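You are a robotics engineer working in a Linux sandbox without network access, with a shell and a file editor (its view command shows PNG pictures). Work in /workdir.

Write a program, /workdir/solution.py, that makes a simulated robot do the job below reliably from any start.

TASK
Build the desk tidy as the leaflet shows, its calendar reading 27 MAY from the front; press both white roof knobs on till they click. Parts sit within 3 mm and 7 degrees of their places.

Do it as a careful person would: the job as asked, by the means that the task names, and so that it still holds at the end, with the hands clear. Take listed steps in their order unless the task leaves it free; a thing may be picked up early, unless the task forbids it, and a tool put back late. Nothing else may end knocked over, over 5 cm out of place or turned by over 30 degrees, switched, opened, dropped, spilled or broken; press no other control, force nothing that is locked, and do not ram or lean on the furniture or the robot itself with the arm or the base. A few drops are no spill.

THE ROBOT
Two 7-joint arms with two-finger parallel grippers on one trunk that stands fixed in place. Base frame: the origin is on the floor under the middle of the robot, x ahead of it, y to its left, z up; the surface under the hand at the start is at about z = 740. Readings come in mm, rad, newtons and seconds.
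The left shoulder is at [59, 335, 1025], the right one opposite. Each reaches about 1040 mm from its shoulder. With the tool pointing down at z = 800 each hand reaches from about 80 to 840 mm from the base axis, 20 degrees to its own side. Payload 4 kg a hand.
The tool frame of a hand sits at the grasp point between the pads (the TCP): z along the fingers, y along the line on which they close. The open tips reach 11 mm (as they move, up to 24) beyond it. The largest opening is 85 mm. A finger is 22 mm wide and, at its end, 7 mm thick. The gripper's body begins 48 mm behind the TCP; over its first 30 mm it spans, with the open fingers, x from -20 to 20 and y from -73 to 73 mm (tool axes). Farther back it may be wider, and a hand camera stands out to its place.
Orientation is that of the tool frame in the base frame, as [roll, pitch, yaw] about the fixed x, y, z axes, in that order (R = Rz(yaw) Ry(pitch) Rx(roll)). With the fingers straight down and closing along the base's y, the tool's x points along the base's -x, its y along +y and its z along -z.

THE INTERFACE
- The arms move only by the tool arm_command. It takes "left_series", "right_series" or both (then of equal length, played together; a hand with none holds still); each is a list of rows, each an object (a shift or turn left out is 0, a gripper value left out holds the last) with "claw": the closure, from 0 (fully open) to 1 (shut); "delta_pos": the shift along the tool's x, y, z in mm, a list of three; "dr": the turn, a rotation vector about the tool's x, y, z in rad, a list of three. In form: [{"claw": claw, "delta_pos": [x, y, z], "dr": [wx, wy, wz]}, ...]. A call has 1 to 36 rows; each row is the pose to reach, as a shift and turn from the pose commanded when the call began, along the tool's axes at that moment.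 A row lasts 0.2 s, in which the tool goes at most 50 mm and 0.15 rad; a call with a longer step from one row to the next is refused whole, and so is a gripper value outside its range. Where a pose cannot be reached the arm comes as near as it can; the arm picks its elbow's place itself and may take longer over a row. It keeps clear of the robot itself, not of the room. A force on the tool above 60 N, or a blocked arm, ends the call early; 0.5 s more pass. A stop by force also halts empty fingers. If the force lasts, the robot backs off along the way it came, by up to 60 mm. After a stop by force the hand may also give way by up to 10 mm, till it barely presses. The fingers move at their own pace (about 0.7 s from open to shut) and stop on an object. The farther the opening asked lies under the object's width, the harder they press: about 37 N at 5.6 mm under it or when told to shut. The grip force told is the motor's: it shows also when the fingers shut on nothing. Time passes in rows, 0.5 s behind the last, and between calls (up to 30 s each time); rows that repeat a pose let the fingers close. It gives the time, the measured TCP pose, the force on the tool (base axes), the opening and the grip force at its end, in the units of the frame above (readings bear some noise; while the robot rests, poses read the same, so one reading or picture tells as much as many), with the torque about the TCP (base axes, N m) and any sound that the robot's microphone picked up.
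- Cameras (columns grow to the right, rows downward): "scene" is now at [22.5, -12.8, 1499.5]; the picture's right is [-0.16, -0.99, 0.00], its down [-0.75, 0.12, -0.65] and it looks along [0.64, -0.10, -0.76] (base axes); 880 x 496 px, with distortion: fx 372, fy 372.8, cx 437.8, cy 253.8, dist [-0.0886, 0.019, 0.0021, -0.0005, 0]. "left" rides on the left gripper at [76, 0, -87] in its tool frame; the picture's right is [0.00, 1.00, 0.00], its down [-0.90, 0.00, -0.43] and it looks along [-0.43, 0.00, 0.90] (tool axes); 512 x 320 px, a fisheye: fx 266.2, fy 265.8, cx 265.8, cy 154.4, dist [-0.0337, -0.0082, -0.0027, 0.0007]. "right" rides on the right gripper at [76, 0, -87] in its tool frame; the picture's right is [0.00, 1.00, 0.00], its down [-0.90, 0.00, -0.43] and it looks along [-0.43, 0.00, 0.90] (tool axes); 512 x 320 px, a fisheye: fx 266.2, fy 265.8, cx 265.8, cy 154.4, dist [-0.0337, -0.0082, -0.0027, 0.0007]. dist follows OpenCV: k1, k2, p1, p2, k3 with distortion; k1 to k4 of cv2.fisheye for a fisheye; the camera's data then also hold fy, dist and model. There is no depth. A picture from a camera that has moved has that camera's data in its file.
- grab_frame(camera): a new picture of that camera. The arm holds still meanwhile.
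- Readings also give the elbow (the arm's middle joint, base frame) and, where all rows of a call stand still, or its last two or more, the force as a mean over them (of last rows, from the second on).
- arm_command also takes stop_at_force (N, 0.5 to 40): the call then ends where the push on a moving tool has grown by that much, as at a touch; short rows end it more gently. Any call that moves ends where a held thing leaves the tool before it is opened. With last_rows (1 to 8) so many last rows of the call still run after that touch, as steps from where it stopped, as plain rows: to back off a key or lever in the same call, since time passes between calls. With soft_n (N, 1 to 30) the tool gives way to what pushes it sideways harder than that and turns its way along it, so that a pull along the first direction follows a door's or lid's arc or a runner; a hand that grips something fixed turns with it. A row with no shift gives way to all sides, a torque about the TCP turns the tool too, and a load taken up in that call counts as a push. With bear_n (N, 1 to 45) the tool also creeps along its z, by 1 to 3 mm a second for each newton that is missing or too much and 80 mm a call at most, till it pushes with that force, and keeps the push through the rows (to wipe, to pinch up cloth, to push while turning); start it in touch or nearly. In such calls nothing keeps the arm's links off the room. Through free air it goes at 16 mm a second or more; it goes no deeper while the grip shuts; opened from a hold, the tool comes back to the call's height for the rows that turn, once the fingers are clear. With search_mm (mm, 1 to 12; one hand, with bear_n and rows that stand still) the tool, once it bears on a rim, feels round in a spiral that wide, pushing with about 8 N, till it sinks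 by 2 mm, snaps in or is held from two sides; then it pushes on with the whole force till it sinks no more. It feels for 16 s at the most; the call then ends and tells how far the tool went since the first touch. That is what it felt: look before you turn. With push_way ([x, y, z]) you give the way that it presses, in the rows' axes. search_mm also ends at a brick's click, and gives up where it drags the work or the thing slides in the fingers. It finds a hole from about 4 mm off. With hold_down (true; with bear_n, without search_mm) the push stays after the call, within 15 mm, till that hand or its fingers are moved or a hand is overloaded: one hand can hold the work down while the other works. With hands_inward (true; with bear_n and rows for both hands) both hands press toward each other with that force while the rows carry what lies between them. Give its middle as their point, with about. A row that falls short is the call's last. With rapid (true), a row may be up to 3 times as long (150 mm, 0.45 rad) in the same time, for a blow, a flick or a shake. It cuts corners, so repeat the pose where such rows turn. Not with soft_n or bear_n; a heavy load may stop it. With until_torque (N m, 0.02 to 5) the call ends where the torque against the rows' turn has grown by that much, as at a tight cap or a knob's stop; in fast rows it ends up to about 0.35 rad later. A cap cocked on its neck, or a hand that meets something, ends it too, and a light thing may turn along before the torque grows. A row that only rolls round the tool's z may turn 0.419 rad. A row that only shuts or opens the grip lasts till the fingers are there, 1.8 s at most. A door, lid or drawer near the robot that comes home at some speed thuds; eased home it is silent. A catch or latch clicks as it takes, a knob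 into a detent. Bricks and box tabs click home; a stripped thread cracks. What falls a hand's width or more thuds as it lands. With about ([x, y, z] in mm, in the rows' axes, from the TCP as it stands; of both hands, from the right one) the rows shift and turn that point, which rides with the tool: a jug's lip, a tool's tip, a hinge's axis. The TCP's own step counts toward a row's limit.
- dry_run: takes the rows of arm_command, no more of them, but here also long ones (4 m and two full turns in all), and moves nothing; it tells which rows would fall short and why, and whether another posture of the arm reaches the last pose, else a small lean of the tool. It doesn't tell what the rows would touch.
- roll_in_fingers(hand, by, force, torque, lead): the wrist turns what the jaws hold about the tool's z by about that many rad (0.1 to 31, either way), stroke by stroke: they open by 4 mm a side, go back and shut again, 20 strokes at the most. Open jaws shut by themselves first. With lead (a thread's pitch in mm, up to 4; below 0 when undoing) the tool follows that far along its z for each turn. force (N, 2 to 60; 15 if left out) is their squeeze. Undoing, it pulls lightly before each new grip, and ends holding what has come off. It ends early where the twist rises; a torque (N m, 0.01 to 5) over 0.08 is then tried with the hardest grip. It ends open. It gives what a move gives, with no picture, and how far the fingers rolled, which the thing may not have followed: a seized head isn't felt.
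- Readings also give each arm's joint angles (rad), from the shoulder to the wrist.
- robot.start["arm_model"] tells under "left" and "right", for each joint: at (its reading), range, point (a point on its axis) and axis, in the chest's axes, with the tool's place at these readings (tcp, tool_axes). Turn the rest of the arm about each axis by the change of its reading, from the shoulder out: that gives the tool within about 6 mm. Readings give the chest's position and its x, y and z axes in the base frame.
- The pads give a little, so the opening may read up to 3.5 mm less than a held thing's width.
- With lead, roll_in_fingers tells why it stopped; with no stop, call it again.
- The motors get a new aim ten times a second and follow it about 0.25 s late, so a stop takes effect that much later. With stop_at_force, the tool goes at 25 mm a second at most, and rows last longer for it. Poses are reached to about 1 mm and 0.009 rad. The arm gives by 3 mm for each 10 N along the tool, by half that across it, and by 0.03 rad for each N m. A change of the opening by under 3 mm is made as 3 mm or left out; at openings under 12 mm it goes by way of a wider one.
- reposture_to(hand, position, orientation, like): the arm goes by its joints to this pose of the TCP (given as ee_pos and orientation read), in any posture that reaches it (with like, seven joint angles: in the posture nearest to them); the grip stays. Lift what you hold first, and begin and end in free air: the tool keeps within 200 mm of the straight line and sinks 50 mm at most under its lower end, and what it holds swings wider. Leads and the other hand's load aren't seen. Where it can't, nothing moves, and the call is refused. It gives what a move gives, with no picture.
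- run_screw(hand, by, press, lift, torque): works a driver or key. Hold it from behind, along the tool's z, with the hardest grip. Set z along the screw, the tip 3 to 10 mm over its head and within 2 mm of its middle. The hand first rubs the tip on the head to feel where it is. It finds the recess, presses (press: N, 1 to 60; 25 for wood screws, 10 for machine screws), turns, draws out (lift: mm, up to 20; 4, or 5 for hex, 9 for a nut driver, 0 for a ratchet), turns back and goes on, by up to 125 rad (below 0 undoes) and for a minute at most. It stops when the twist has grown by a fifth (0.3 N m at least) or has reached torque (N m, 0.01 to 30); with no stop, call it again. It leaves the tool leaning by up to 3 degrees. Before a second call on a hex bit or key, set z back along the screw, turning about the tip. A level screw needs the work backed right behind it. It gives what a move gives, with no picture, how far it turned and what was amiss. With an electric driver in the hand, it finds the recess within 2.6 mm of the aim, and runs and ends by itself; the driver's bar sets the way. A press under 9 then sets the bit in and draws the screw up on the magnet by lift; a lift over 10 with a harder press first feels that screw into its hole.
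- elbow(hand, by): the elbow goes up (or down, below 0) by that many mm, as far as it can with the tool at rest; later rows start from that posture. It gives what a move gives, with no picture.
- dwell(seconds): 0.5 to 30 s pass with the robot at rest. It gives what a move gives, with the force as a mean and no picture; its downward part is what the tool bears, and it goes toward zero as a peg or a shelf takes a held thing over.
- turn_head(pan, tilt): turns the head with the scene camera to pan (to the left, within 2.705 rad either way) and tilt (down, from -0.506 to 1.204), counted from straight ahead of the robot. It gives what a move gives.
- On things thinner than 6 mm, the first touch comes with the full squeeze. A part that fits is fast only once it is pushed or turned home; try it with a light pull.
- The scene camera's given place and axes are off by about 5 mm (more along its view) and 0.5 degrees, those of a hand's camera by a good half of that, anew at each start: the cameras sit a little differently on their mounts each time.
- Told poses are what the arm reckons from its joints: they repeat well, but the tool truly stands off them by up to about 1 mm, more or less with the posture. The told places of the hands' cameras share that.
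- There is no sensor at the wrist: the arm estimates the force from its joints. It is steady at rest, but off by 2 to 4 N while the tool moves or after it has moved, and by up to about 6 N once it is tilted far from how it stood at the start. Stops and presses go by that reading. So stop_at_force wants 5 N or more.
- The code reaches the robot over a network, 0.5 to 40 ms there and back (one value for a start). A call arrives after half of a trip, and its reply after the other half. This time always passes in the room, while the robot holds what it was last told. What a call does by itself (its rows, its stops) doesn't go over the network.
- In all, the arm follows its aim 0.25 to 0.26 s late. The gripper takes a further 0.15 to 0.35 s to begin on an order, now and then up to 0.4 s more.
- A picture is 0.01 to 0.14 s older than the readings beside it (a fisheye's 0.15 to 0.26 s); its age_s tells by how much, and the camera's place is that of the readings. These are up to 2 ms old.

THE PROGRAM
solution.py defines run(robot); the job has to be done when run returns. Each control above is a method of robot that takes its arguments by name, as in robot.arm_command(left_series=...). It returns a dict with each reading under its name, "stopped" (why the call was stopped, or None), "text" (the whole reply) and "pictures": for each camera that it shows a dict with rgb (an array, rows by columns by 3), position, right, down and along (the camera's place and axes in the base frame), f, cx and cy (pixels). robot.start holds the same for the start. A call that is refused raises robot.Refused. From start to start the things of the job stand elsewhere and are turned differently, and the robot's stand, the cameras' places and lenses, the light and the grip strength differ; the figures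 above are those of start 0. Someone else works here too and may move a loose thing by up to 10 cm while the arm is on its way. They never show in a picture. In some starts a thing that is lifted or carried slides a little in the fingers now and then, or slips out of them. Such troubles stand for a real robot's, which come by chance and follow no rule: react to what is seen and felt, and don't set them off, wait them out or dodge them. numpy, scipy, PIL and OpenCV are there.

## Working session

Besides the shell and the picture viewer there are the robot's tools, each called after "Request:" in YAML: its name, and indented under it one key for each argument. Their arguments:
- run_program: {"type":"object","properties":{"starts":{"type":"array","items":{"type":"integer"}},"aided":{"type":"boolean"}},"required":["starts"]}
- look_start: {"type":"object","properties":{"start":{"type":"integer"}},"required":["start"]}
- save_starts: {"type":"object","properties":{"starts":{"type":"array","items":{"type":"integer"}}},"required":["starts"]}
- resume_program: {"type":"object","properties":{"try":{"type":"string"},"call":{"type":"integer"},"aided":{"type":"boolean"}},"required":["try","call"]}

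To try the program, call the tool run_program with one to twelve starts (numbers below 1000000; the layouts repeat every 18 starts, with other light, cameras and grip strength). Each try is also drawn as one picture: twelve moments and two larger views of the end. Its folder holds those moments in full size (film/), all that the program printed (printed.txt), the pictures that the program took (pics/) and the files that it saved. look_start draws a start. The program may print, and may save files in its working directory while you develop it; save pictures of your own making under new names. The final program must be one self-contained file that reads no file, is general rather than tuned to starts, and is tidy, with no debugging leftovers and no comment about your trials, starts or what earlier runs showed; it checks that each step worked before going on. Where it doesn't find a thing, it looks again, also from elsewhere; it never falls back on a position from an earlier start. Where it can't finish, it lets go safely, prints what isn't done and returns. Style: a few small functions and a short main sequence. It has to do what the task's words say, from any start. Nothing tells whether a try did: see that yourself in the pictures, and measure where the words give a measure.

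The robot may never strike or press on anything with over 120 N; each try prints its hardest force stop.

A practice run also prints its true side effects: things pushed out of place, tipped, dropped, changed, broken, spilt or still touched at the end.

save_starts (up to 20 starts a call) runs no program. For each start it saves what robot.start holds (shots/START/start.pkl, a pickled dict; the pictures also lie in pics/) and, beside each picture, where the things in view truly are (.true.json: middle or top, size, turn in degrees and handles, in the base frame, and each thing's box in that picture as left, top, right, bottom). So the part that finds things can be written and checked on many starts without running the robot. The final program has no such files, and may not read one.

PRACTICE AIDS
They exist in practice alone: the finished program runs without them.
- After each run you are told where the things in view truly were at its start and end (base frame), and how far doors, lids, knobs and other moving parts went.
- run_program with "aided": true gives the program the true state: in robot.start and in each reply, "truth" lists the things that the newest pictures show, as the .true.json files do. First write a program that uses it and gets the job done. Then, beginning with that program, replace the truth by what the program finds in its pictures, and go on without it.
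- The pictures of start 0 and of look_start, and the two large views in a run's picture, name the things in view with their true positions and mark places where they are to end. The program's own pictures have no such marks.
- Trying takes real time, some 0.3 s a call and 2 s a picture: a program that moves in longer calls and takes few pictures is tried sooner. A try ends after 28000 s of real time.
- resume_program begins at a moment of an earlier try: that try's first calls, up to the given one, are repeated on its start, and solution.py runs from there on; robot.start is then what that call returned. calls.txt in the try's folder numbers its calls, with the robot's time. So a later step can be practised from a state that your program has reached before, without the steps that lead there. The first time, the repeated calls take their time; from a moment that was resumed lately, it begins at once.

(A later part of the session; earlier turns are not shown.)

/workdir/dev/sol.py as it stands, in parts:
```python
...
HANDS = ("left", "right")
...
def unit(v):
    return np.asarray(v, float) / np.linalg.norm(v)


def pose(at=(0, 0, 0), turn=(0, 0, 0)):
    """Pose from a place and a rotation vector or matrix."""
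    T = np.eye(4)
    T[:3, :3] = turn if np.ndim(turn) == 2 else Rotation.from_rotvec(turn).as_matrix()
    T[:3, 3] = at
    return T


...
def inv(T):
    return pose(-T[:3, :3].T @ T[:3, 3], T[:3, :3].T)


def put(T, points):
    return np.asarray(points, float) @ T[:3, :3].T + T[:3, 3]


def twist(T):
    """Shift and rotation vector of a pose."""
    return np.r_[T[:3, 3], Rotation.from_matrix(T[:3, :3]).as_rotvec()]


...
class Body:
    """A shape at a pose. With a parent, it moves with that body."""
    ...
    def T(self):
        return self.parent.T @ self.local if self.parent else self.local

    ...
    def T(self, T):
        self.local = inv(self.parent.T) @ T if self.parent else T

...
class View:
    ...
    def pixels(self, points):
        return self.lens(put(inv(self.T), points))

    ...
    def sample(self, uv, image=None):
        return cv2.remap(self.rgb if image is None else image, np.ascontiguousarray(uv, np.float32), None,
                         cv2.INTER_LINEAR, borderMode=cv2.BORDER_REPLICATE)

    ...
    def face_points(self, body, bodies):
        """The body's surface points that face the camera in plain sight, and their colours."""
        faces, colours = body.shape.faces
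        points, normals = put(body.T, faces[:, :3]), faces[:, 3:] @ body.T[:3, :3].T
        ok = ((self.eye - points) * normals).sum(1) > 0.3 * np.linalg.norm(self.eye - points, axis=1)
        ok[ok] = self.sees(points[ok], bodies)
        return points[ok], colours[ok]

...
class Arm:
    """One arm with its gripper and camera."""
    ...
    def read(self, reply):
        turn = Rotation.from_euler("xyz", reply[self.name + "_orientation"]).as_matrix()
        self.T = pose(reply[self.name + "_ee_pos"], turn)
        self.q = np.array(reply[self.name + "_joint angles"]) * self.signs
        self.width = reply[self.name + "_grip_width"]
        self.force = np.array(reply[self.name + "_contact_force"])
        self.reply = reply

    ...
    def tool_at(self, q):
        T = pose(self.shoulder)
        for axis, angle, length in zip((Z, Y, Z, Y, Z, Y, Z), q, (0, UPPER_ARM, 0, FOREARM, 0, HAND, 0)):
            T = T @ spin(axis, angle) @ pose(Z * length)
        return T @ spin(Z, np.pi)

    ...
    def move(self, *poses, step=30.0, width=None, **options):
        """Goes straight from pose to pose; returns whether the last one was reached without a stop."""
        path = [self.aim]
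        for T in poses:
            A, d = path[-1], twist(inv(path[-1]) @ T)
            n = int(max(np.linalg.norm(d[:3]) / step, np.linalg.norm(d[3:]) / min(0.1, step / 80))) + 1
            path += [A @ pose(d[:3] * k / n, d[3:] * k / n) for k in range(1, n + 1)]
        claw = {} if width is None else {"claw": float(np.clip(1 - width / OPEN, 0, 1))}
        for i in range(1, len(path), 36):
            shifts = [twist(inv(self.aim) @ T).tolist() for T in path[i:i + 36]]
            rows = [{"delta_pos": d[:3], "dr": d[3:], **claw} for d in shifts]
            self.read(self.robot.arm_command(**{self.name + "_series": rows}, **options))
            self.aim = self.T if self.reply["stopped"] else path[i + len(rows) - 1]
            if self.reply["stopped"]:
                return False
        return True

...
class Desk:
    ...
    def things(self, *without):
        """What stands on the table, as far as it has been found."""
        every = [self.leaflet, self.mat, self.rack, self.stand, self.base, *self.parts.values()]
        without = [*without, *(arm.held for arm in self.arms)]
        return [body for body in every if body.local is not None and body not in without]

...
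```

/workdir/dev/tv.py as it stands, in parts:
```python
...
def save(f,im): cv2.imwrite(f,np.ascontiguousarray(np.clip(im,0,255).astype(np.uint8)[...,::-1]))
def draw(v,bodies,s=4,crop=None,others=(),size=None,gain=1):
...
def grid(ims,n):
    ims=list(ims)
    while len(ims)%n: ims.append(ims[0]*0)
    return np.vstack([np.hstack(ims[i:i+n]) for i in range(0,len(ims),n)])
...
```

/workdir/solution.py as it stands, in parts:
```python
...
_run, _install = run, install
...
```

```bash
cd /workdir/dev && cat > rp.py <<'EOF'
# replay of a recorded run: rp(run, start, upto) -> module, locals of the innermost frames
import sys, pickle, importlib.util, glob, cv2, numpy as np, io, types, os
sys.path.insert(0,'/workdir/dev')
np.set_printoptions(precision=2,suppress=True,linewidth=200)
class Refused(Exception): pass
class Stop(BaseException): pass
def folder(r,k): return f'/workdir/runs/{r:03d}_start{k}'
def load(r,k): return pickle.load(open(folder(r,k)+'/rec.pkl','rb'))
def dec(rep):
    if isinstance(rep,str): return rep
    rep=dict(rep); rep['pictures']={n:dict(p,rgb=cv2.imdecode(np.frombuffer(p['rgb'],np.uint8),1)) for n,p in rep.get('pictures',{}).items()}; return rep
class Replay:
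    Refused=Refused
    def __init__(s,r,k,upto):
        s.start,s.rec=load(r,k); s.i=0; s.upto=upto
    def __getattr__(s,name):
        def call(**kw):
            if s.i>=s.upto or s.i>=len(s.rec):
                f=sys._getframe(1); s.frames={}
                while f: s.frames.setdefault(f.f_code.co_name,dict(f.f_locals)); f=f.f_back
                s.next=(name,kw); raise Stop
            n,k0,rep=s.rec[s.i]; s.i+=1
            assert n==name,(s.i,n,name)
            if isinstance(rep,str): raise Refused(rep)
            return dec(rep)
        return call
def rp(r,k,upto=1e9,own=True,verbose=False):
    spec=importlib.util.spec_from_file_location('runsol',folder(r,k)+'/solution.py' if own else '/workdir/solution.py'); m=importlib.util.module_from_spec(spec); sys.modules['runsol']=m; spec.loader.exec_module(m)
    R=Replay(r,k,upto)
    m.NOTE=lambda *w: print(R.i,*map(m._fmt,w)) if verbose else None
    try: m._run(R)
    except Stop: pass
    return m,R
def pic(r,k,i,rec={}):
    if (r,k) not in rec: rec[r,k]=load(r,k)[1]
    return list(dec(rec[r,k][i][2])['pictures'].values())[0]
def calls(r,k,a,b):
    for i,(n,kw,rep) in list(enumerate(load(r,k)[1]))[a:b]:
        if isinstance(rep,str): print(i,n,'REFUSED',rep,kw); continue
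        h=kw.get('hand') or kw.get('camera') or ([x[:-7] for x in kw if x.endswith('_series')] or [''])[0]
        s=''
        if h in('left','right') and h+'_ee_pos' in rep: s='%s %s w%.1f F%s'%(np.array(rep[h+'_ee_pos']),np.degrees(rep[h+'_orientation']).round(1),rep[h+'_grip_width'],np.array(rep[h+'_contact_force']))
        print(i,n,h,len(kw.get(h+'_series',[])) or '',s,(rep.get('stopped') or '')[:30])
if __name__=='__main__':
    calls(*map(int,sys.argv[1:5]))
EOF
python3 rp.py 11 0 26 37; python3 - <<'EOF'
from rp import *
st,rec=load(11,0)
print(rec[33][2]['text']); print(rec[34][1]); print(rec[33][2].keys())
EOF
```

```text
26 dwell    
27 grab_frame right   
28 arm_command right 2 [784.3 -56.8 870.5] [-176.5   40.2  -85.8] w23.2 F[ 1.5 -0.4  2. ] 
29 arm_command right 8 [784.  -56.8 831.2] [-176.5   40.2  -85.8] w23.2 F[ 0.8 -0.5  2.7] 
30 arm_command right 1 [784.1 -56.7 832.2] [-176.5   40.2  -85.8] w6.0 F[ 1.3 -0.4  2.5] 
31 arm_command right 3 [783.5 -57.  843.9] [-176.5   40.1  -85.8] w6.0 F[ 1.1 -0.4 -0.5] 
32 arm_command right 2 [783.9 -56.8 866.9] [-176.4   40.2  -85.8] w6.0 F[ 1.4 -0.4 -0.9] 
33 reposture_to right  [ 755.9  -67.6 1009.6] [-176.5   40.2  -85.8] w6.0 F[2.5 0.1 1.5] 
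34 reposture_to REFUSED it found no way there; nothing moved {'hand': 'right', 'position': [564.282846803285, -54.078142331155625, 1010.0], 'orientation': [3.139974725490149, 0.7001185715536247, 2.7012619044697845], 'like': [0.839272846753651, 0.5106366836015708, -0.0, 1.5404757748771178, 0.8058087079445436, 1.0253632561032593, 1.4500308668201862]}
35 reposture_to REFUSED it found no way there; nothing moved {'hand': 'right', 'position': [210.0, -410.0, 1050.0], 'orientation': [3.141592653589793, 0.0, 0.0], 'like': [-0.49023428660669516, -0.33425000579128905, -0.0, 2.1062467798221096, -0.0, 1.3695958795589729, 0.4902342866066951]}
time_s: 77.3
left_ee_pos: [210.1, 410.0, 1050.1]
left_orientation: [-3.138, 0.0, 0.0]
left_contact_force: [0.9, 1.2, -0.5]
left_wrist_torque: [-0.18, 0.15, -0.05]
left_grip_width: 85.2
left_grasp_force: 0.1
left_joint angles: [-0.515, -0.335, -0.012, 2.107, -0.002, 1.37, 0.504]
left_elbow: [-63.2, 266.3, 1421.9]
right_ee_pos: [755.9, -67.6, 1009.6]
right_orientation: [-3.081, 0.702, -1.497]
right_contact_force: [2.5, 0.1, 1.5]
right_wrist_torque: [-0.2, 0.32, 0.36]
right_grip_width: 6.0
right_grasp_force: 36.1
right_joint angles: [0.082, 1.152, -0.049, 0.262, -0.653, 1.616, -1.689]
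right_elbow: [442.9, -304.1, 1196.0]
chest position: [0.1, 0.0, 1024.8]
chest axes: [[1.0, 0.0, 0.0], [0.0, 1.0, 0.0], [0.0, 0.0, 1.0]]
head pan, tilt: [-0.051, 0.899]
{'hand': 'right', 'position': [564.282846803285, -54.078142331155625, 1010.0], 'orientation': [3.139974725490149, 0.7001185715536247, 2.7012619044697845], 'like': [0.839272846753651, 0.5106366836015708, -0.0, 1.5404757748771178, 0.8058087079445436, 1.0253632561032593, 1.4500308668201862]}
dict_keys(['stopped', 'text', 'time_s', 'left_ee_pos', 'left_orientation', 'left_contact_force', 'left_wrist_torque', 'left_grip_width', 'left_grasp_force', 'left_joint angles', 'left_elbow', 'right_ee_pos', 'right_orientation', 'right_contact_force', 'right_wrist_torque', 'right_grip_width', 'right_grasp_force', 'right_joint angles', 'right_elbow', 'chest position', 'chest axes', 'head pan, tilt', 'truth', 'pictures'])
```

View /workdir/runs/011_start1/film.png

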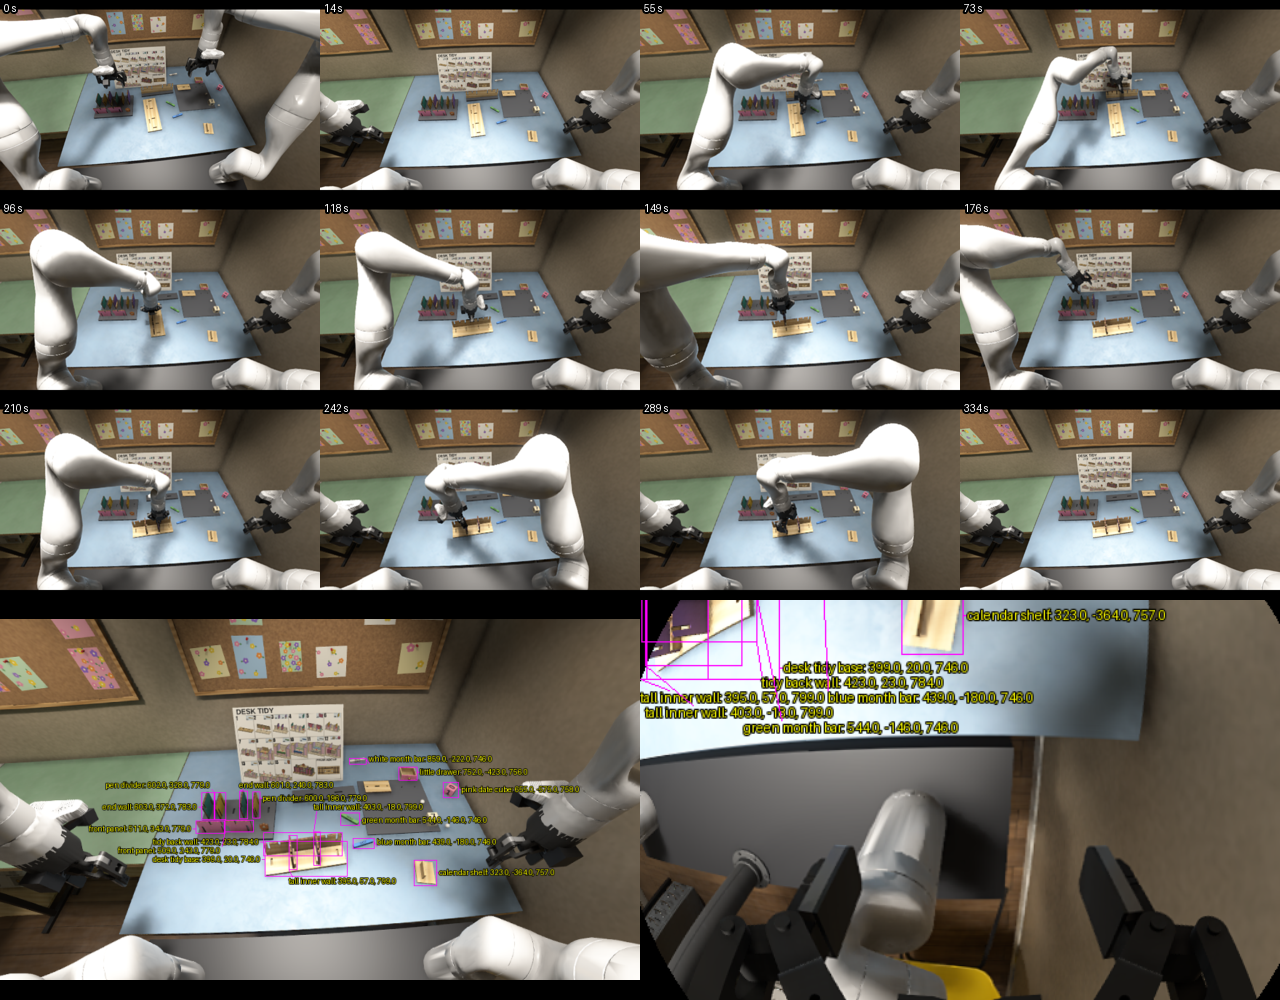

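```bash
cd /workdir/dev && cat > a1.py <<'EOF'
from rp import *
import tv
from tv import draw,grid,save
m,R=rp(11,5,45)
L=R.frames['set_in']; desk,part,arm,views=L['desk'],L['part'],L['arm'],L['views']
print(part.middle, m.Rotation.from_matrix(part.T[:3,:3]).as_euler('xyz',degrees=True))
for i in (27,37,40,43,45,47,89):
    rep=R.rec[i][2]; print(i,R.rec[i][0],[(t['name'],t['centre'],t.get('yaw'),t.get('size')) for t in rep.get('truth',[]) if 'back' in t['name'] or 'base' in t['name']])
print([t for t in R.rec[43][2]['truth'] if 'back' in t['name']])
v=views[-1]; v.raw=pic(11,5,43)['rgb']
held=m.Body(part.shape,v.told@m.inv(arm.mount)@part.local)
save('/tmp/a.png',draw(v,[held,desk.base],s=3))
EOF
python3 a1.py; python3 rp.py 11 5 26 50
```

```text
[ 559.34 -111.45  799.73] [  -0.31    0.23 -130.65]
27 grab_frame [('desk tidy base', [540.0, -95.0, 746.0], -130.0, [260.0, 92.0, 13.0]), ('tidy back wall', [740.0, -86.0, 783.0], -88.0, [247.0, 6.0, 78.0])]
37 grab_frame [('desk tidy base', [540.0, -95.0, 746.0], -130.0, [260.0, 92.0, 13.0]), ('tidy back wall', [562.0, -106.0, 825.0], 49.0, [247.0, 6.0, 78.0])]
40 grab_frame [('desk tidy base', [540.0, -95.0, 746.0], -130.0, [260.0, 92.0, 13.0]), ('tidy back wall', [527.0, -71.0, 835.0], 49.0, [247.0, 6.0, 78.0])]
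43 grab_frame [('desk tidy base', [540.0, -95.0, 746.0], -130.0, [260.0, 92.0, 13.0]), ('tidy back wall', [565.0, -104.0, 799.0], 49.0, [247.0, 6.0, 78.0])]
45 arm_command [('desk tidy base', [540.0, -95.0, 746.0], -130.0, [260.0, 92.0, 13.0]), ('tidy back wall', [565.0, -104.0, 793.0], 50.0, [247.0, 6.0, 78.0])]
47 arm_command [('desk tidy base', [540.0, -95.0, 746.0], -130.0, [260.0, 92.0, 13.0]), ('tidy back wall', [565.0, -104.0, 793.0], 50.0, [247.0, 6.0, 78.0])]
89 arm_command [('desk tidy base', [540.0, -95.0, 746.0], -130.0, [260.0, 92.0, 13.0]), ('tidy back wall', [563.0, -105.0, 792.0], 50.0, [247.0, 6.0, 78.0])]
[{'name': 'tidy back wall', 'centre': [565.0, -104.0, 799.0], 'size': [247.0, 6.0, 78.0], 'yaw': 49.0, 'tilt': 1, 'foot_top_z': [758.0, 841.0]}]
26 dwell    
27 grab_frame right   
28 arm_command right 2 [739.4 -83.4 869.6] [-179.8   14.8  -88.1] w21.8 F[-0.9  1.6  1.2] 
29 arm_command right 8 [739.3 -83.  834.1] [-179.8   14.8  -88.1] w21.8 F[-0.2  0.5  1.9] 
30 arm_command right 1 [739.2 -83.  833.6] [-179.9   14.8  -88.1] w5.9 F[-0.4  0.2  1.5] 
31 arm_command right 2 [739.4 -82.8 846.3] [-179.8   14.8  -88.1] w5.9 F[-0.3  1.3 -0.5] 
32 arm_command right 2 [739.  -82.8 868.9] [-179.9   14.8  -88.1] w5.9 F[ 0.5  1.  -1.2] 
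33 reposture_to right  [739.4 -82.9 909.4] [-179.7   14.9  -88.1] w5.9 F[ 0.4  0.5 -0.8] 
34 reposture_to right  [ 560.7 -108.3  910.3] [-179.6   14.9   49.4] w5.9 F[-0.3  1.1 -0.7] 
35 reposture_to right  [ 561.1 -108.8  874.6] [-179.6   14.9   49.3] w5.9 F[0.8 0.4 0.4] 
36 dwell    
37 grab_frame right   
38 arm_command right 2 [525.7 -73.2 885.2] [-179.6   14.9   49.3] w5.9 F[ 0.9  0.6 -0.4] 
39 dwell    
40 grab_frame right   
41 arm_command right 6 [ 563.1 -107.6  848.9] [-179.8   13.5   49.4] w5.9 F[-0.6  0.7 -1.1] 
42 dwell    
43 grab_frame right   
44 arm_command right 2 [ 562.5 -107.4  851.6] [-179.7   12.5   49.8] w5.9 F[ 0.2  1.3 -1.1] 
45 arm_command right 8 [ 562.8 -107.2  843.2] [-179.6   12.7   49.8] w5.9 F[-1.3  2.1 -1.4] stopped in row 8 (right hand):
46 arm_command right 2 [ 562.4 -107.9  846. ] [-179.7   12.7   49.8] w5.9 F[-0.1  1.5 -1. ] 
47 arm_command right 6 [ 563.  -107.6  842.6] [-179.6   12.9   49.8] w5.9 F[-0.4  0.5  1.3] stopped in row 6 (right hand):
48 arm_command right 2 [ 562.3 -107.6  844.8] [-179.7   12.7   49.8] w5.9 F[-0.3  0.8 -1.3] 
49 arm_command right 5 [ 563.5 -107.2  842. ] [-179.8   12.9   49.8] w5.9 F[-0.2  0.5 -0.3] stopped in row 5 (right hand):
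```

View /tmp/a.png

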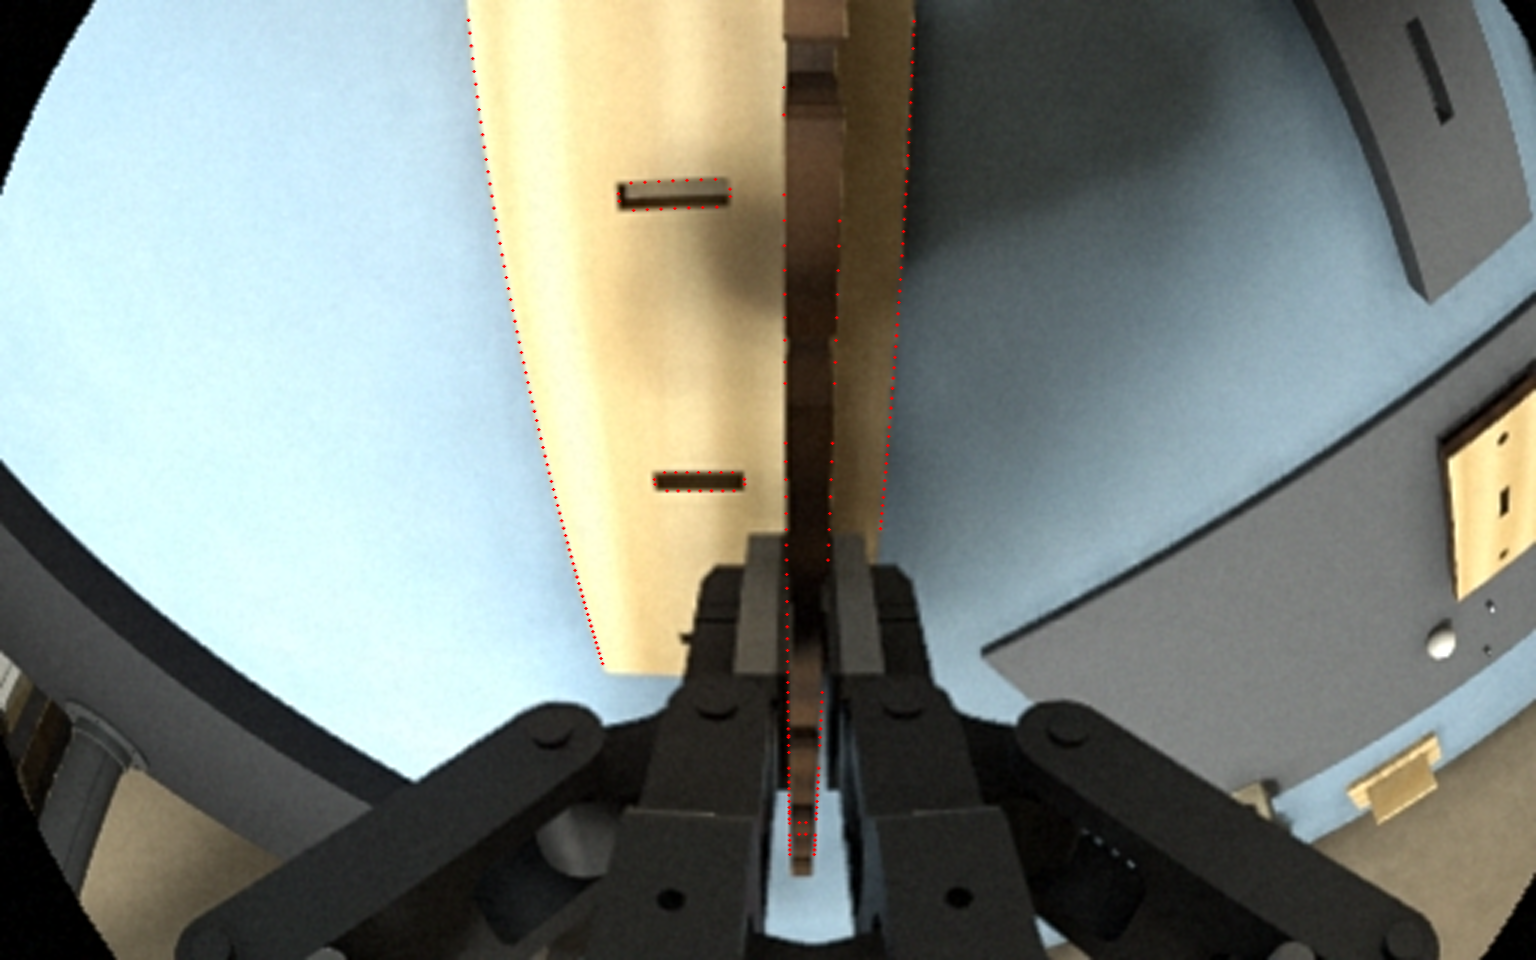

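```bash
cd /workdir/dev && cat > a1.py <<'EOF'
from rp import *
import tv
from tv import draw,grid,save
m,R=rp(11,5,29)
L=R.frames['pick_up']; desk,part,arm,views=L['desk'],L['part'],L['arm'],L['views']
print(part.middle, m.Rotation.from_matrix(part.T[:3,:3]).as_euler('xyz',degrees=True))
ims=[draw(v,[part],s=2,others=desk.things(part)) for v in views]
m,R=rp(11,1,150)
L=R.frames['find']; desk,part,arm,views=L['desk'],L['part'],L['arm'],L['views']
print(part.middle, m.Rotation.from_matrix(part.T[:3,:3]).as_euler('xyz',degrees=True))
ims+=[draw(v,[part],s=2,others=desk.things(part)) for v in views]
save('/tmp/a.png',cv2.resize(grid(ims,2),None,fx=.8,fy=.8,interpolation=cv2.INTER_AREA))
v=views[0]; P,c=v.face_points(part,desk.things()); lg=v.sample(v.pixels(P)[None],v.logs)[0]; print(len(P),np.median(np.exp(lg)-4,0),np.median(lg[:,[0,2]]-lg[:,[1]]-v.camera.grey,0),v.camera.grey)
EOF
python3 a1.py
```

```text
[739.61 -79.62 784.74] [  0.4   -0.06 -88.21]
[604.45 375.24 783.04] [ -0.     0.   -90.77]
40 [65.81 64.35 60.62] [ 0.14 -0.13] [ 0.02 -0.04]
```

View /tmp/a.png

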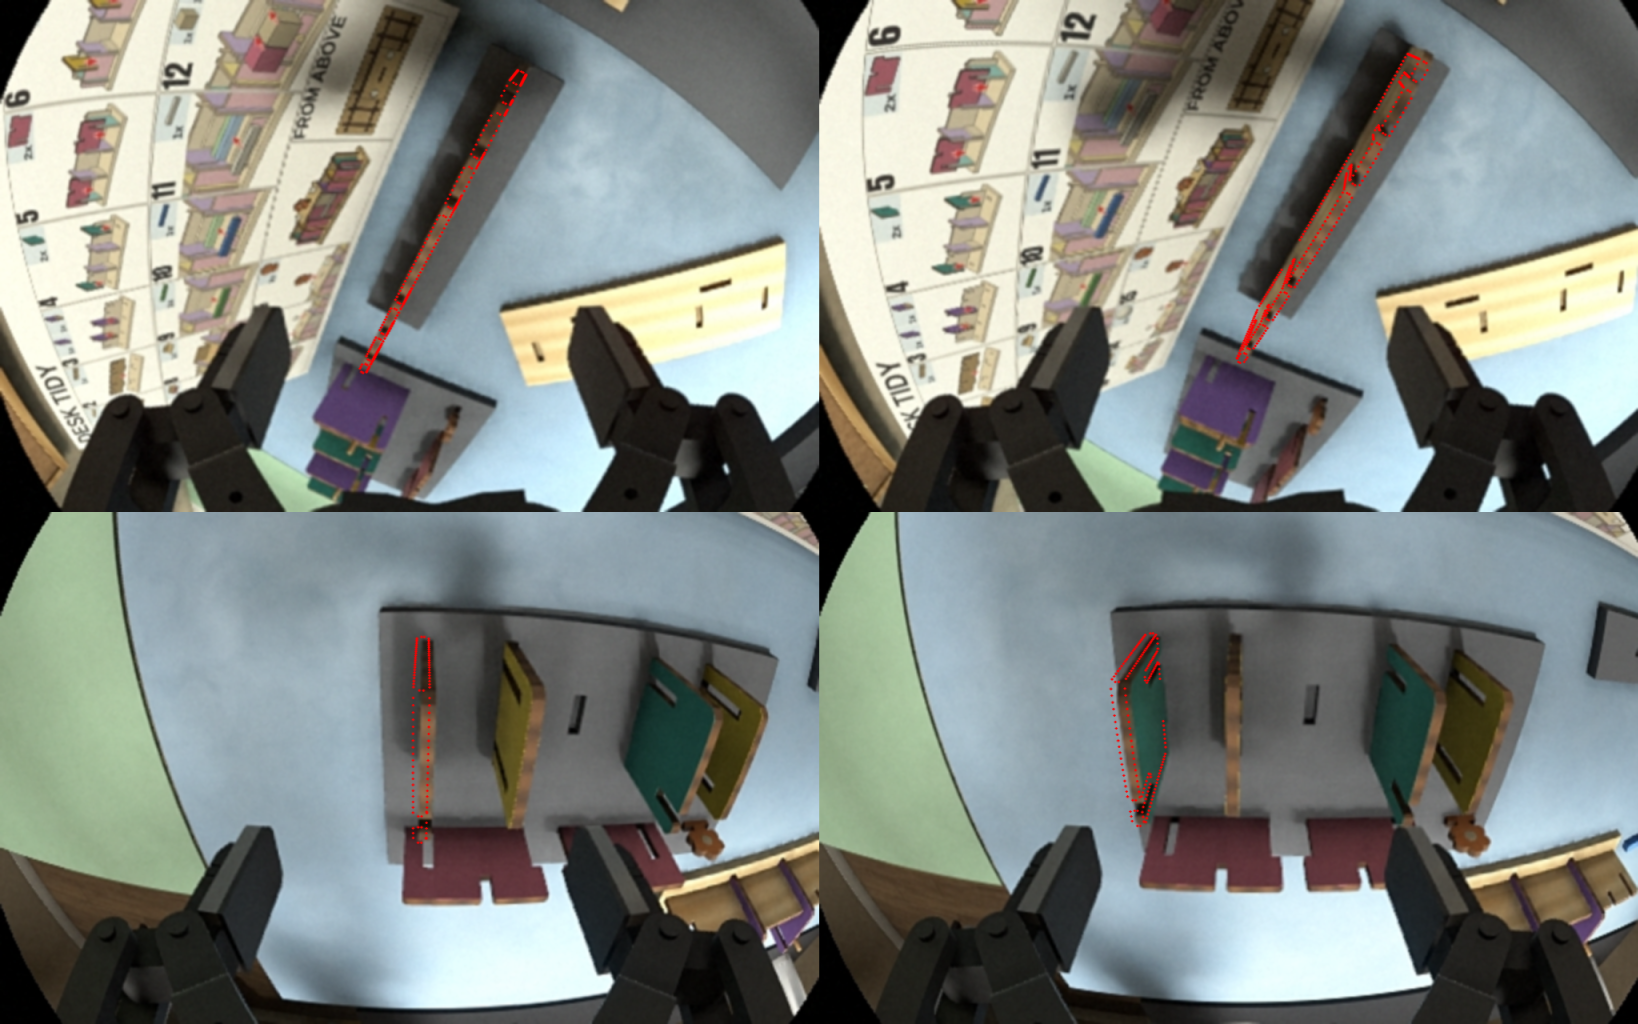

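```bash
cd /workdir/dev && cat > a1.py <<'EOF'
from rp import *
import sol
from sol import *
for k in (0,1,5):
  st,rec=load(11,k); R=Replay(11,k,0); arms={h:Arm(R,h) for h in HANDS}; last=st
  for i,(n,kw,rep) in enumerate(rec):
    if n=='reposture_to':
        a=arms[kw['hand']]; a.read(last); q1=np.array(kw['like'])*a.signs
        P=np.array([a.tool_at(q)[:3,3] for q in np.linspace(a.q,q1,30)]); d=unit(P[-1]-P[0]); t=np.clip((P-P[0])@d,0,np.linalg.norm(P[-1]-P[0]))
        dev=np.linalg.norm(P-P[0]-t[:,None]*d,axis=1).max(); sink=min(P[0,2],P[-1,2])-P[:,2].min()
        dt=0 if isinstance(rep,str) else rep['time_s']-last['time_s']
        if dev>90 or sink>20 or isinstance(rep,str): print(k,i,kw['hand'],'dev %.0f sink %.0f dq %.2f dt %.1f'%(dev,sink,abs(q1-a.q).max(),dt),'REFUSED' if isinstance(rep,str) else abs(np.array(rep[a.name+'_joint angles'])-kw['like']).max().round(2))
    if not isinstance(rep,str) and 'time_s' in rep and 'left_ee_pos' in rep: last=rep
EOF
python3 a1.py; cat ../runs/011_start1/calls.txt | head -20; python3 -c "
from rp import *
st,rec=load(11,1); print(rec[6][2].keys(), rec[6][2]['text']); print(rec[45][2]['text'])"
```

```text
0 4 right dev 147 sink 0 dq 1.18 dt 24.5 0.02
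0 34 right dev 61 sink 60 dq 3.14 dt 0.0 REFUSED
0 35 right dev 144 sink 0 dq 2.18 dt 0.0 REFUSED
1 4 left dev 102 sink 0 dq 2.51 dt 27.4 0.04
1 153 right dev 119 sink 0 dq 1.57 dt 7.6 0.02
1 195 right dev 169 sink 0 dq 1.24 dt 4.6 0.01
5 0 left dev 116 sink 0 dq 2.02 dt 6.8 0.03
5 4 right dev 104 sink 0 dq 1.47 dt 24.9 0.03
5 90 right dev 121 sink 0 dq 1.24 dt 4.0 0.01
1 6.7 s reposture_to
2 13.2 s reposture_to
3 14.2 s turn_head
4 14.3 s grab_frame
5 41.6 s reposture_to
6 42.6 s dwell
7 42.6 s grab_frame
8 46.2 s reposture_to
9 47.2 s dwell
10 47.3 s grab_frame
11 50.5 s reposture_to
12 51.6 s dwell
13 51.6 s grab_frame
14 54.8 s reposture_to
15 55.9 s dwell
16 55.9 s grab_frame
17 59.3 s reposture_to
18 60.4 s dwell
19 60.4 s grab_frame
20 63.2 s reposture_to
dict_keys(['stopped', 'text', 'taken', 'truth', 'pictures']) taken
time_s: 94.9
left_ee_pos: [466.8, 20.2, 842.6]
left_orientation: [-3.14, -0.239, 0.094]
left_contact_force: [-0.2, 0.2, 0.5]
left_wrist_torque: [0.01, -0.04, 0.05]
left_grip_width: 5.9
left_grasp_force: 34.2
left_joint angles: [0.761, 0.613, 0.005, 1.761, 0.302, 0.632, -1.082]
left_elbow: [239.1, 166.9, 1369.1]
right_ee_pos: [210.1, -409.7, 1050.2]
right_orientation: [3.141, -0.002, 0.003]
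right_contact_force: [1.2, -0.2, -0.5]
right_wrist_torque: [-0.08, 0.29, -0.04]
right_grip_width: 85.2
right_grasp_force: 0.0
right_joint angles: [-0.492, -0.335, 0.002, 2.107, 0.002, 1.368, 0.499]
right_elbow: [-64.9, -269.1, 1422.0]
left joints allow a turn about the tool's z of: [4.887, -3.142]
chest position: [0.1, -0.0, 1024.8]
chest axes: [[1.0, 0.0, 0.0], [0.0, 1.0, 0.0], [0.0, 0.0, 1.0]]
head pan, tilt: [-0.051, 0.899]
stopped in row 8 (left hand): the force on the tool changed by as much as was asked; the commanded pose now lies on the row's line, as far along as the tool got
```

```bash
cd /workdir/dev && sed -i 's/dev=np.linalg.norm(P-P\[0\]-t\[:,None\]\*d,axis=1).max()/dev=np.linalg.norm(P-np.linspace(P[0],P[-1],30),axis=1).max()/; s/dev>90/dev>120/' a1.py && python3 a1.py
```

```text
0 4 right dev 156 sink 0 dq 1.18 dt 24.5 0.02
0 34 right dev 63 sink 60 dq 3.14 dt 0.0 REFUSED
0 35 right dev 146 sink 0 dq 2.18 dt 0.0 REFUSED
1 153 right dev 129 sink 0 dq 1.57 dt 7.6 0.02
1 195 right dev 176 sink 0 dq 1.24 dt 4.6 0.01
5 90 right dev 128 sink 0 dq 1.24 dt 4.0 0.01
```

```bash
cd /workdir/dev && cat > a1.py <<'EOF'
from rp import *
import sol
from sol import *
for k in (1,):
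  st,rec=load(11,k); R=Replay(11,k,0); arms={h:Arm(R,h) for h in HANDS}
  for i,(n,kw,rep) in enumerate(rec[:146]):
    if n=='reposture_to':
        a=arms[kw['hand']]; a.aim=pose(kw['position'],Rotation.from_euler('xyz',kw['orientation']).as_matrix())
    elif n=='arm_command':
        h=[h for h in HANDS if h+'_series' in kw][0]; a=arms[h]; r=kw[h+'_series'][-1]; a.aim=a.aim@pose(r['delta_pos'],r['dr'])
    elif n!='dwell': continue
    if n=='dwell' and i<3: continue
    a.read(rep)
    if rep['stopped']: a.aim=a.T
    e=twist(inv(a.aim)@a.T)
    if 26<i<58 or 84<i<108 or 120<i: print(i,n[:5],len(kw.get(a.name+'_series',[])),e[:3],np.degrees(e[3:]),'tip',put(inv(a.aim)@a.T,[0,0,80])-[0,0,80],'STOP' if rep['stopped'] else '')
EOF
python3 a1.py
```

```text
28 arm_c 2 [-0.12  0.01  0.28] [ 0.08 -0.03 -0.14] tip [-0.16 -0.1   0.28] 
29 arm_c 8 [-0.12  0.21  0.23] [ 0.08  0.09 -0.14] tip [0.   0.1  0.23] 
30 arm_c 1 [-0.22  0.2   0.2 ] [ 0.08  0.09 -0.14] tip [-0.1   0.09  0.2 ] 
31 arm_c 3 [-0.43 -0.51  0.36] [ 0.06 -0.03 -0.08] tip [-0.46 -0.6   0.36] 
32 arm_c 2 [-0.34 -0.11 -0.45] [ 0.08 -0.03 -0.14] tip [-0.37 -0.22 -0.45] 
33 repos 0 [ 0.32 -0.47  0.29] [ 0.08 -0.03 -0.14] tip [ 0.28 -0.58  0.29] 
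34 repos 0 [-0.3  -0.37 -0.39] [-0.07  0.03 -0.06] tip [-0.26 -0.27 -0.39] 
35 repos 0 [ 0.19 -0.12 -0.36] [-0.1   0.03  0.05] tip [ 0.22  0.02 -0.36] 
36 dwell 0 [ 0.19 -0.12 -0.36] [-0.1   0.03  0.05] tip [ 0.22  0.02 -0.36] 
38 arm_c 2 [ 0.09 -0.02  0.34] [ 0.17 -0.03 -0.06] tip [ 0.05 -0.25  0.34] 
39 dwell 0 [ 0.   -0.03 -0.1 ] [-0.1   0.03  0.05] tip [ 0.04  0.11 -0.1 ] 
41 arm_c 6 [-0.4  -0.08  0.53] [ 0.18 -0.08  0.13] tip [-0.51 -0.32  0.53] 
42 dwell 0 [-0.26  0.32 -0.16] [ 0.18 -0.08  0.13] tip [-0.38  0.08 -0.16] 
44 arm_c 2 [-0.42 -0.28  0.24] [ 0.25 -0.07  0.14] tip [-0.52 -0.63  0.24] 
45 arm_c 8 [0. 0. 0.] [0. 0. 0.] tip [ 0. -0. -0.] STOP
46 arm_c 2 [ 0.19 -0.25  0.77] [-0.3  -0.07 -0.03] tip [0.08 0.17 0.77] 
47 arm_c 5 [ 0.01 -0.12 -1.07] [-0.24  0.39 -0.03] tip [ 0.55  0.22 -1.08] 
48 arm_c 1 [ 0.04 -0.19  0.32] [-0.06  0.11  0.  ] tip [ 0.2  -0.11  0.32] 
49 arm_c 1 [ 0.18 -0.08  0.15] [-0.06  0.11  0.  ] tip [ 0.34 -0.    0.15] 
50 arm_c 2 [-0.44 -1.24  0.6 ] [-0.06 -0.    0.  ] tip [-0.44 -1.16  0.6 ] 
51 arm_c 2 [-0.18  0.1   0.68] [-0.17 -0.06 -0.  ] tip [-0.26  0.34  0.68] 
52 dwell 0 [-0.19 -0.    0.78] [-0.17 -0.06 -0.  ] tip [-0.27  0.24  0.78] 
54 arm_c 2 [ 0.   -0.79  0.72] [ 0.   -0.17 -0.  ] tip [-0.24 -0.79  0.72] 
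55 dwell 0 [0.1  0.01 0.02] [-0.17 -0.11 -0.  ] tip [-0.06  0.25  0.02] 
57 repos 0 [0.04 0.19 0.05] [-0.09  0.   -0.13] tip [0.04 0.31 0.05] 
85 repos 0 [-0.53  0.3  -0.3 ] [-0.08 -0.17  0.18] tip [-0.77  0.4  -0.3 ] 
86 repos 0 [ 0.13  0.67 -0.26] [-0.08 -0.17  0.18] tip [-0.1   0.78 -0.27] 
87 dwell 0 [ 0.05  0.56 -0.57] [-0.08 -0.17  0.18] tip [-0.19  0.67 -0.57] 
89 arm_c 2 [ 0.25 -0.42 -0.26] [-0.25 -0.17  0.12] tip [ 0.01 -0.08 -0.26] 
90 dwell 0 [0.2  0.07 0.14] [-0.07 -0.29  0.23] tip [-0.2   0.17  0.13] 
92 arm_c 6 [-0.38  0.22  0.52] [ 0.15  0.08 -0.16] tip [-0.27  0.01  0.52] 
93 dwell 0 [-0.17  0.35  0.13] [ 0.15  0.08 -0.16] tip [-0.07  0.14  0.13] 
95 arm_c 2 [-0.21  0.66  0.29] [ 0.23  0.09 -0.26] tip [-0.08  0.34  0.29] 
96 arm_c 33 [0. 0. 0.] [0. 0. 0.] tip [-0. -0.  0.] STOP
97 arm_c 2 [-0.28 -0.36 -0.01] [-0.08 -0.59  0.08] tip [-1.11 -0.25 -0.02] 
98 arm_c 29 [-1.16 -0.47  0.87] [ 0.03 -0.76  0.14] tip [-2.23 -0.52  0.87] 
99 arm_c 1 [ 0.04 -0.3  -0.5 ] [-0.41 -0.29  0.46] tip [-0.36  0.27 -0.5 ] 
100 arm_c 1 [-0.68 -0.17 -0.32] [-0.24 -0.63  0.46] tip [-1.56  0.16 -0.32] 
101 arm_c 3 [-0.28 -0.13 -0.41] [-0.29 -0.52  0.4 ] tip [-1.    0.28 -0.41] 
102 arm_c 2 [-0.48 -0.15 -0.21] [-0.29 -0.52  0.34] tip [-1.21  0.26 -0.22] 
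103 dwell 0 [-0.58 -0.16 -0.11] [-0.29 -0.52  0.34] tip [-1.31  0.25 -0.12] 
105 arm_c 2 [-0.03 -0.71  0.1 ] [-0.52 -0.52  0.34] tip [-0.76  0.02  0.09] 
106 dwell 0 [-0.28 -0.33  0.39] [-0.29 -0.52  0.34] tip [-1.    0.08  0.39] 
121 arm_c 4 [-0.25 -0.2  -0.48] [ 0.18  0.03 -0.07] tip [-0.2  -0.45 -0.48] 
122 repos 0 [-0.7   0.26  0.31] [-0.19 -0.21  0.36] tip [-1.    0.52  0.31] 
123 dwell 0 [0.01 0.24 0.01] [-0.19 -0.1  -0.1 ] tip [-0.13  0.5   0.01] 
125 arm_c 2 [-0.21 -0.49  0.11] [-0.07 -0.1  -0.1 ] tip [-0.35 -0.39  0.11] 
126 dwell 0 [-0.31 -0.5   0.21] [-0.19 -0.1  -0.1 ] tip [-0.45 -0.24  0.21] 
128 arm_c 6 [ 0.26 -0.54  0.37] [ 0.   -0.11 -0.05] tip [ 0.1  -0.55  0.37] 
129 dwell 0 [ 0.16 -0.45 -0.03] [ 0.   -0.11 -0.05] tip [ 0.   -0.46 -0.03] 
131 arm_c 2 [-0.1  -0.06  0.39] [ 0.15 -0.03 -0.04] tip [-0.14 -0.28  0.39] 
132 arm_c 33 [0. 0. 0.] [0. 0. 0.] tip [ 0. -0. -0.] STOP
133 arm_c 2 [ 0.63 -0.76  0.29] [-0.15 -0.31 -0.16] tip [ 0.19 -0.56  0.29] 
134 arm_c 15 [-0.47 -0.66  0.08] [-0.15 -0.31 -0.04] tip [-0.9  -0.46  0.08] 
135 arm_c 1 [-0.34 -0.54  0.2 ] [-0.29 -0.17 -0.  ] tip [-0.58 -0.14  0.2 ] 
136 arm_c 1 [-0.13 -0.62  0.2 ] [-0.17 -0.29 -0.  ] tip [-0.53 -0.38  0.2 ] 
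137 arm_c 4 [-0.21 -0.83 -0.5 ] [-0.29 -0.17 -0.  ] tip [-0.45 -0.43 -0.5 ] 
138 arm_c 2 [ 0.4  -0.86  0.09] [-0.4  -0.17 -0.  ] tip [ 0.16 -0.3   0.09] 
139 dwell 0 [ 0.4  -0.86  0.09] [-0.4  -0.17 -0.  ] tip [ 0.16 -0.3   0.09] 
141 arm_c 2 [ 0.5  -0.85  0.19] [-0.46 -0.17 -0.  ] tip [ 0.26 -0.21  0.19] 
142 dwell 0 [ 0.7  -0.83  0.39] [-0.29 -0.17 -0.  ] tip [ 0.46 -0.43  0.39] 
144 repos 0 [ 0.08 -0.13  0.56] [-0.05 -0.05 -0.04] tip [ 0.01 -0.06  0.56] 
145 dwell 0 [0.02 0.17 0.16] [ 0.06 -0.05 -0.04] tip [-0.04  0.08  0.16] 
```

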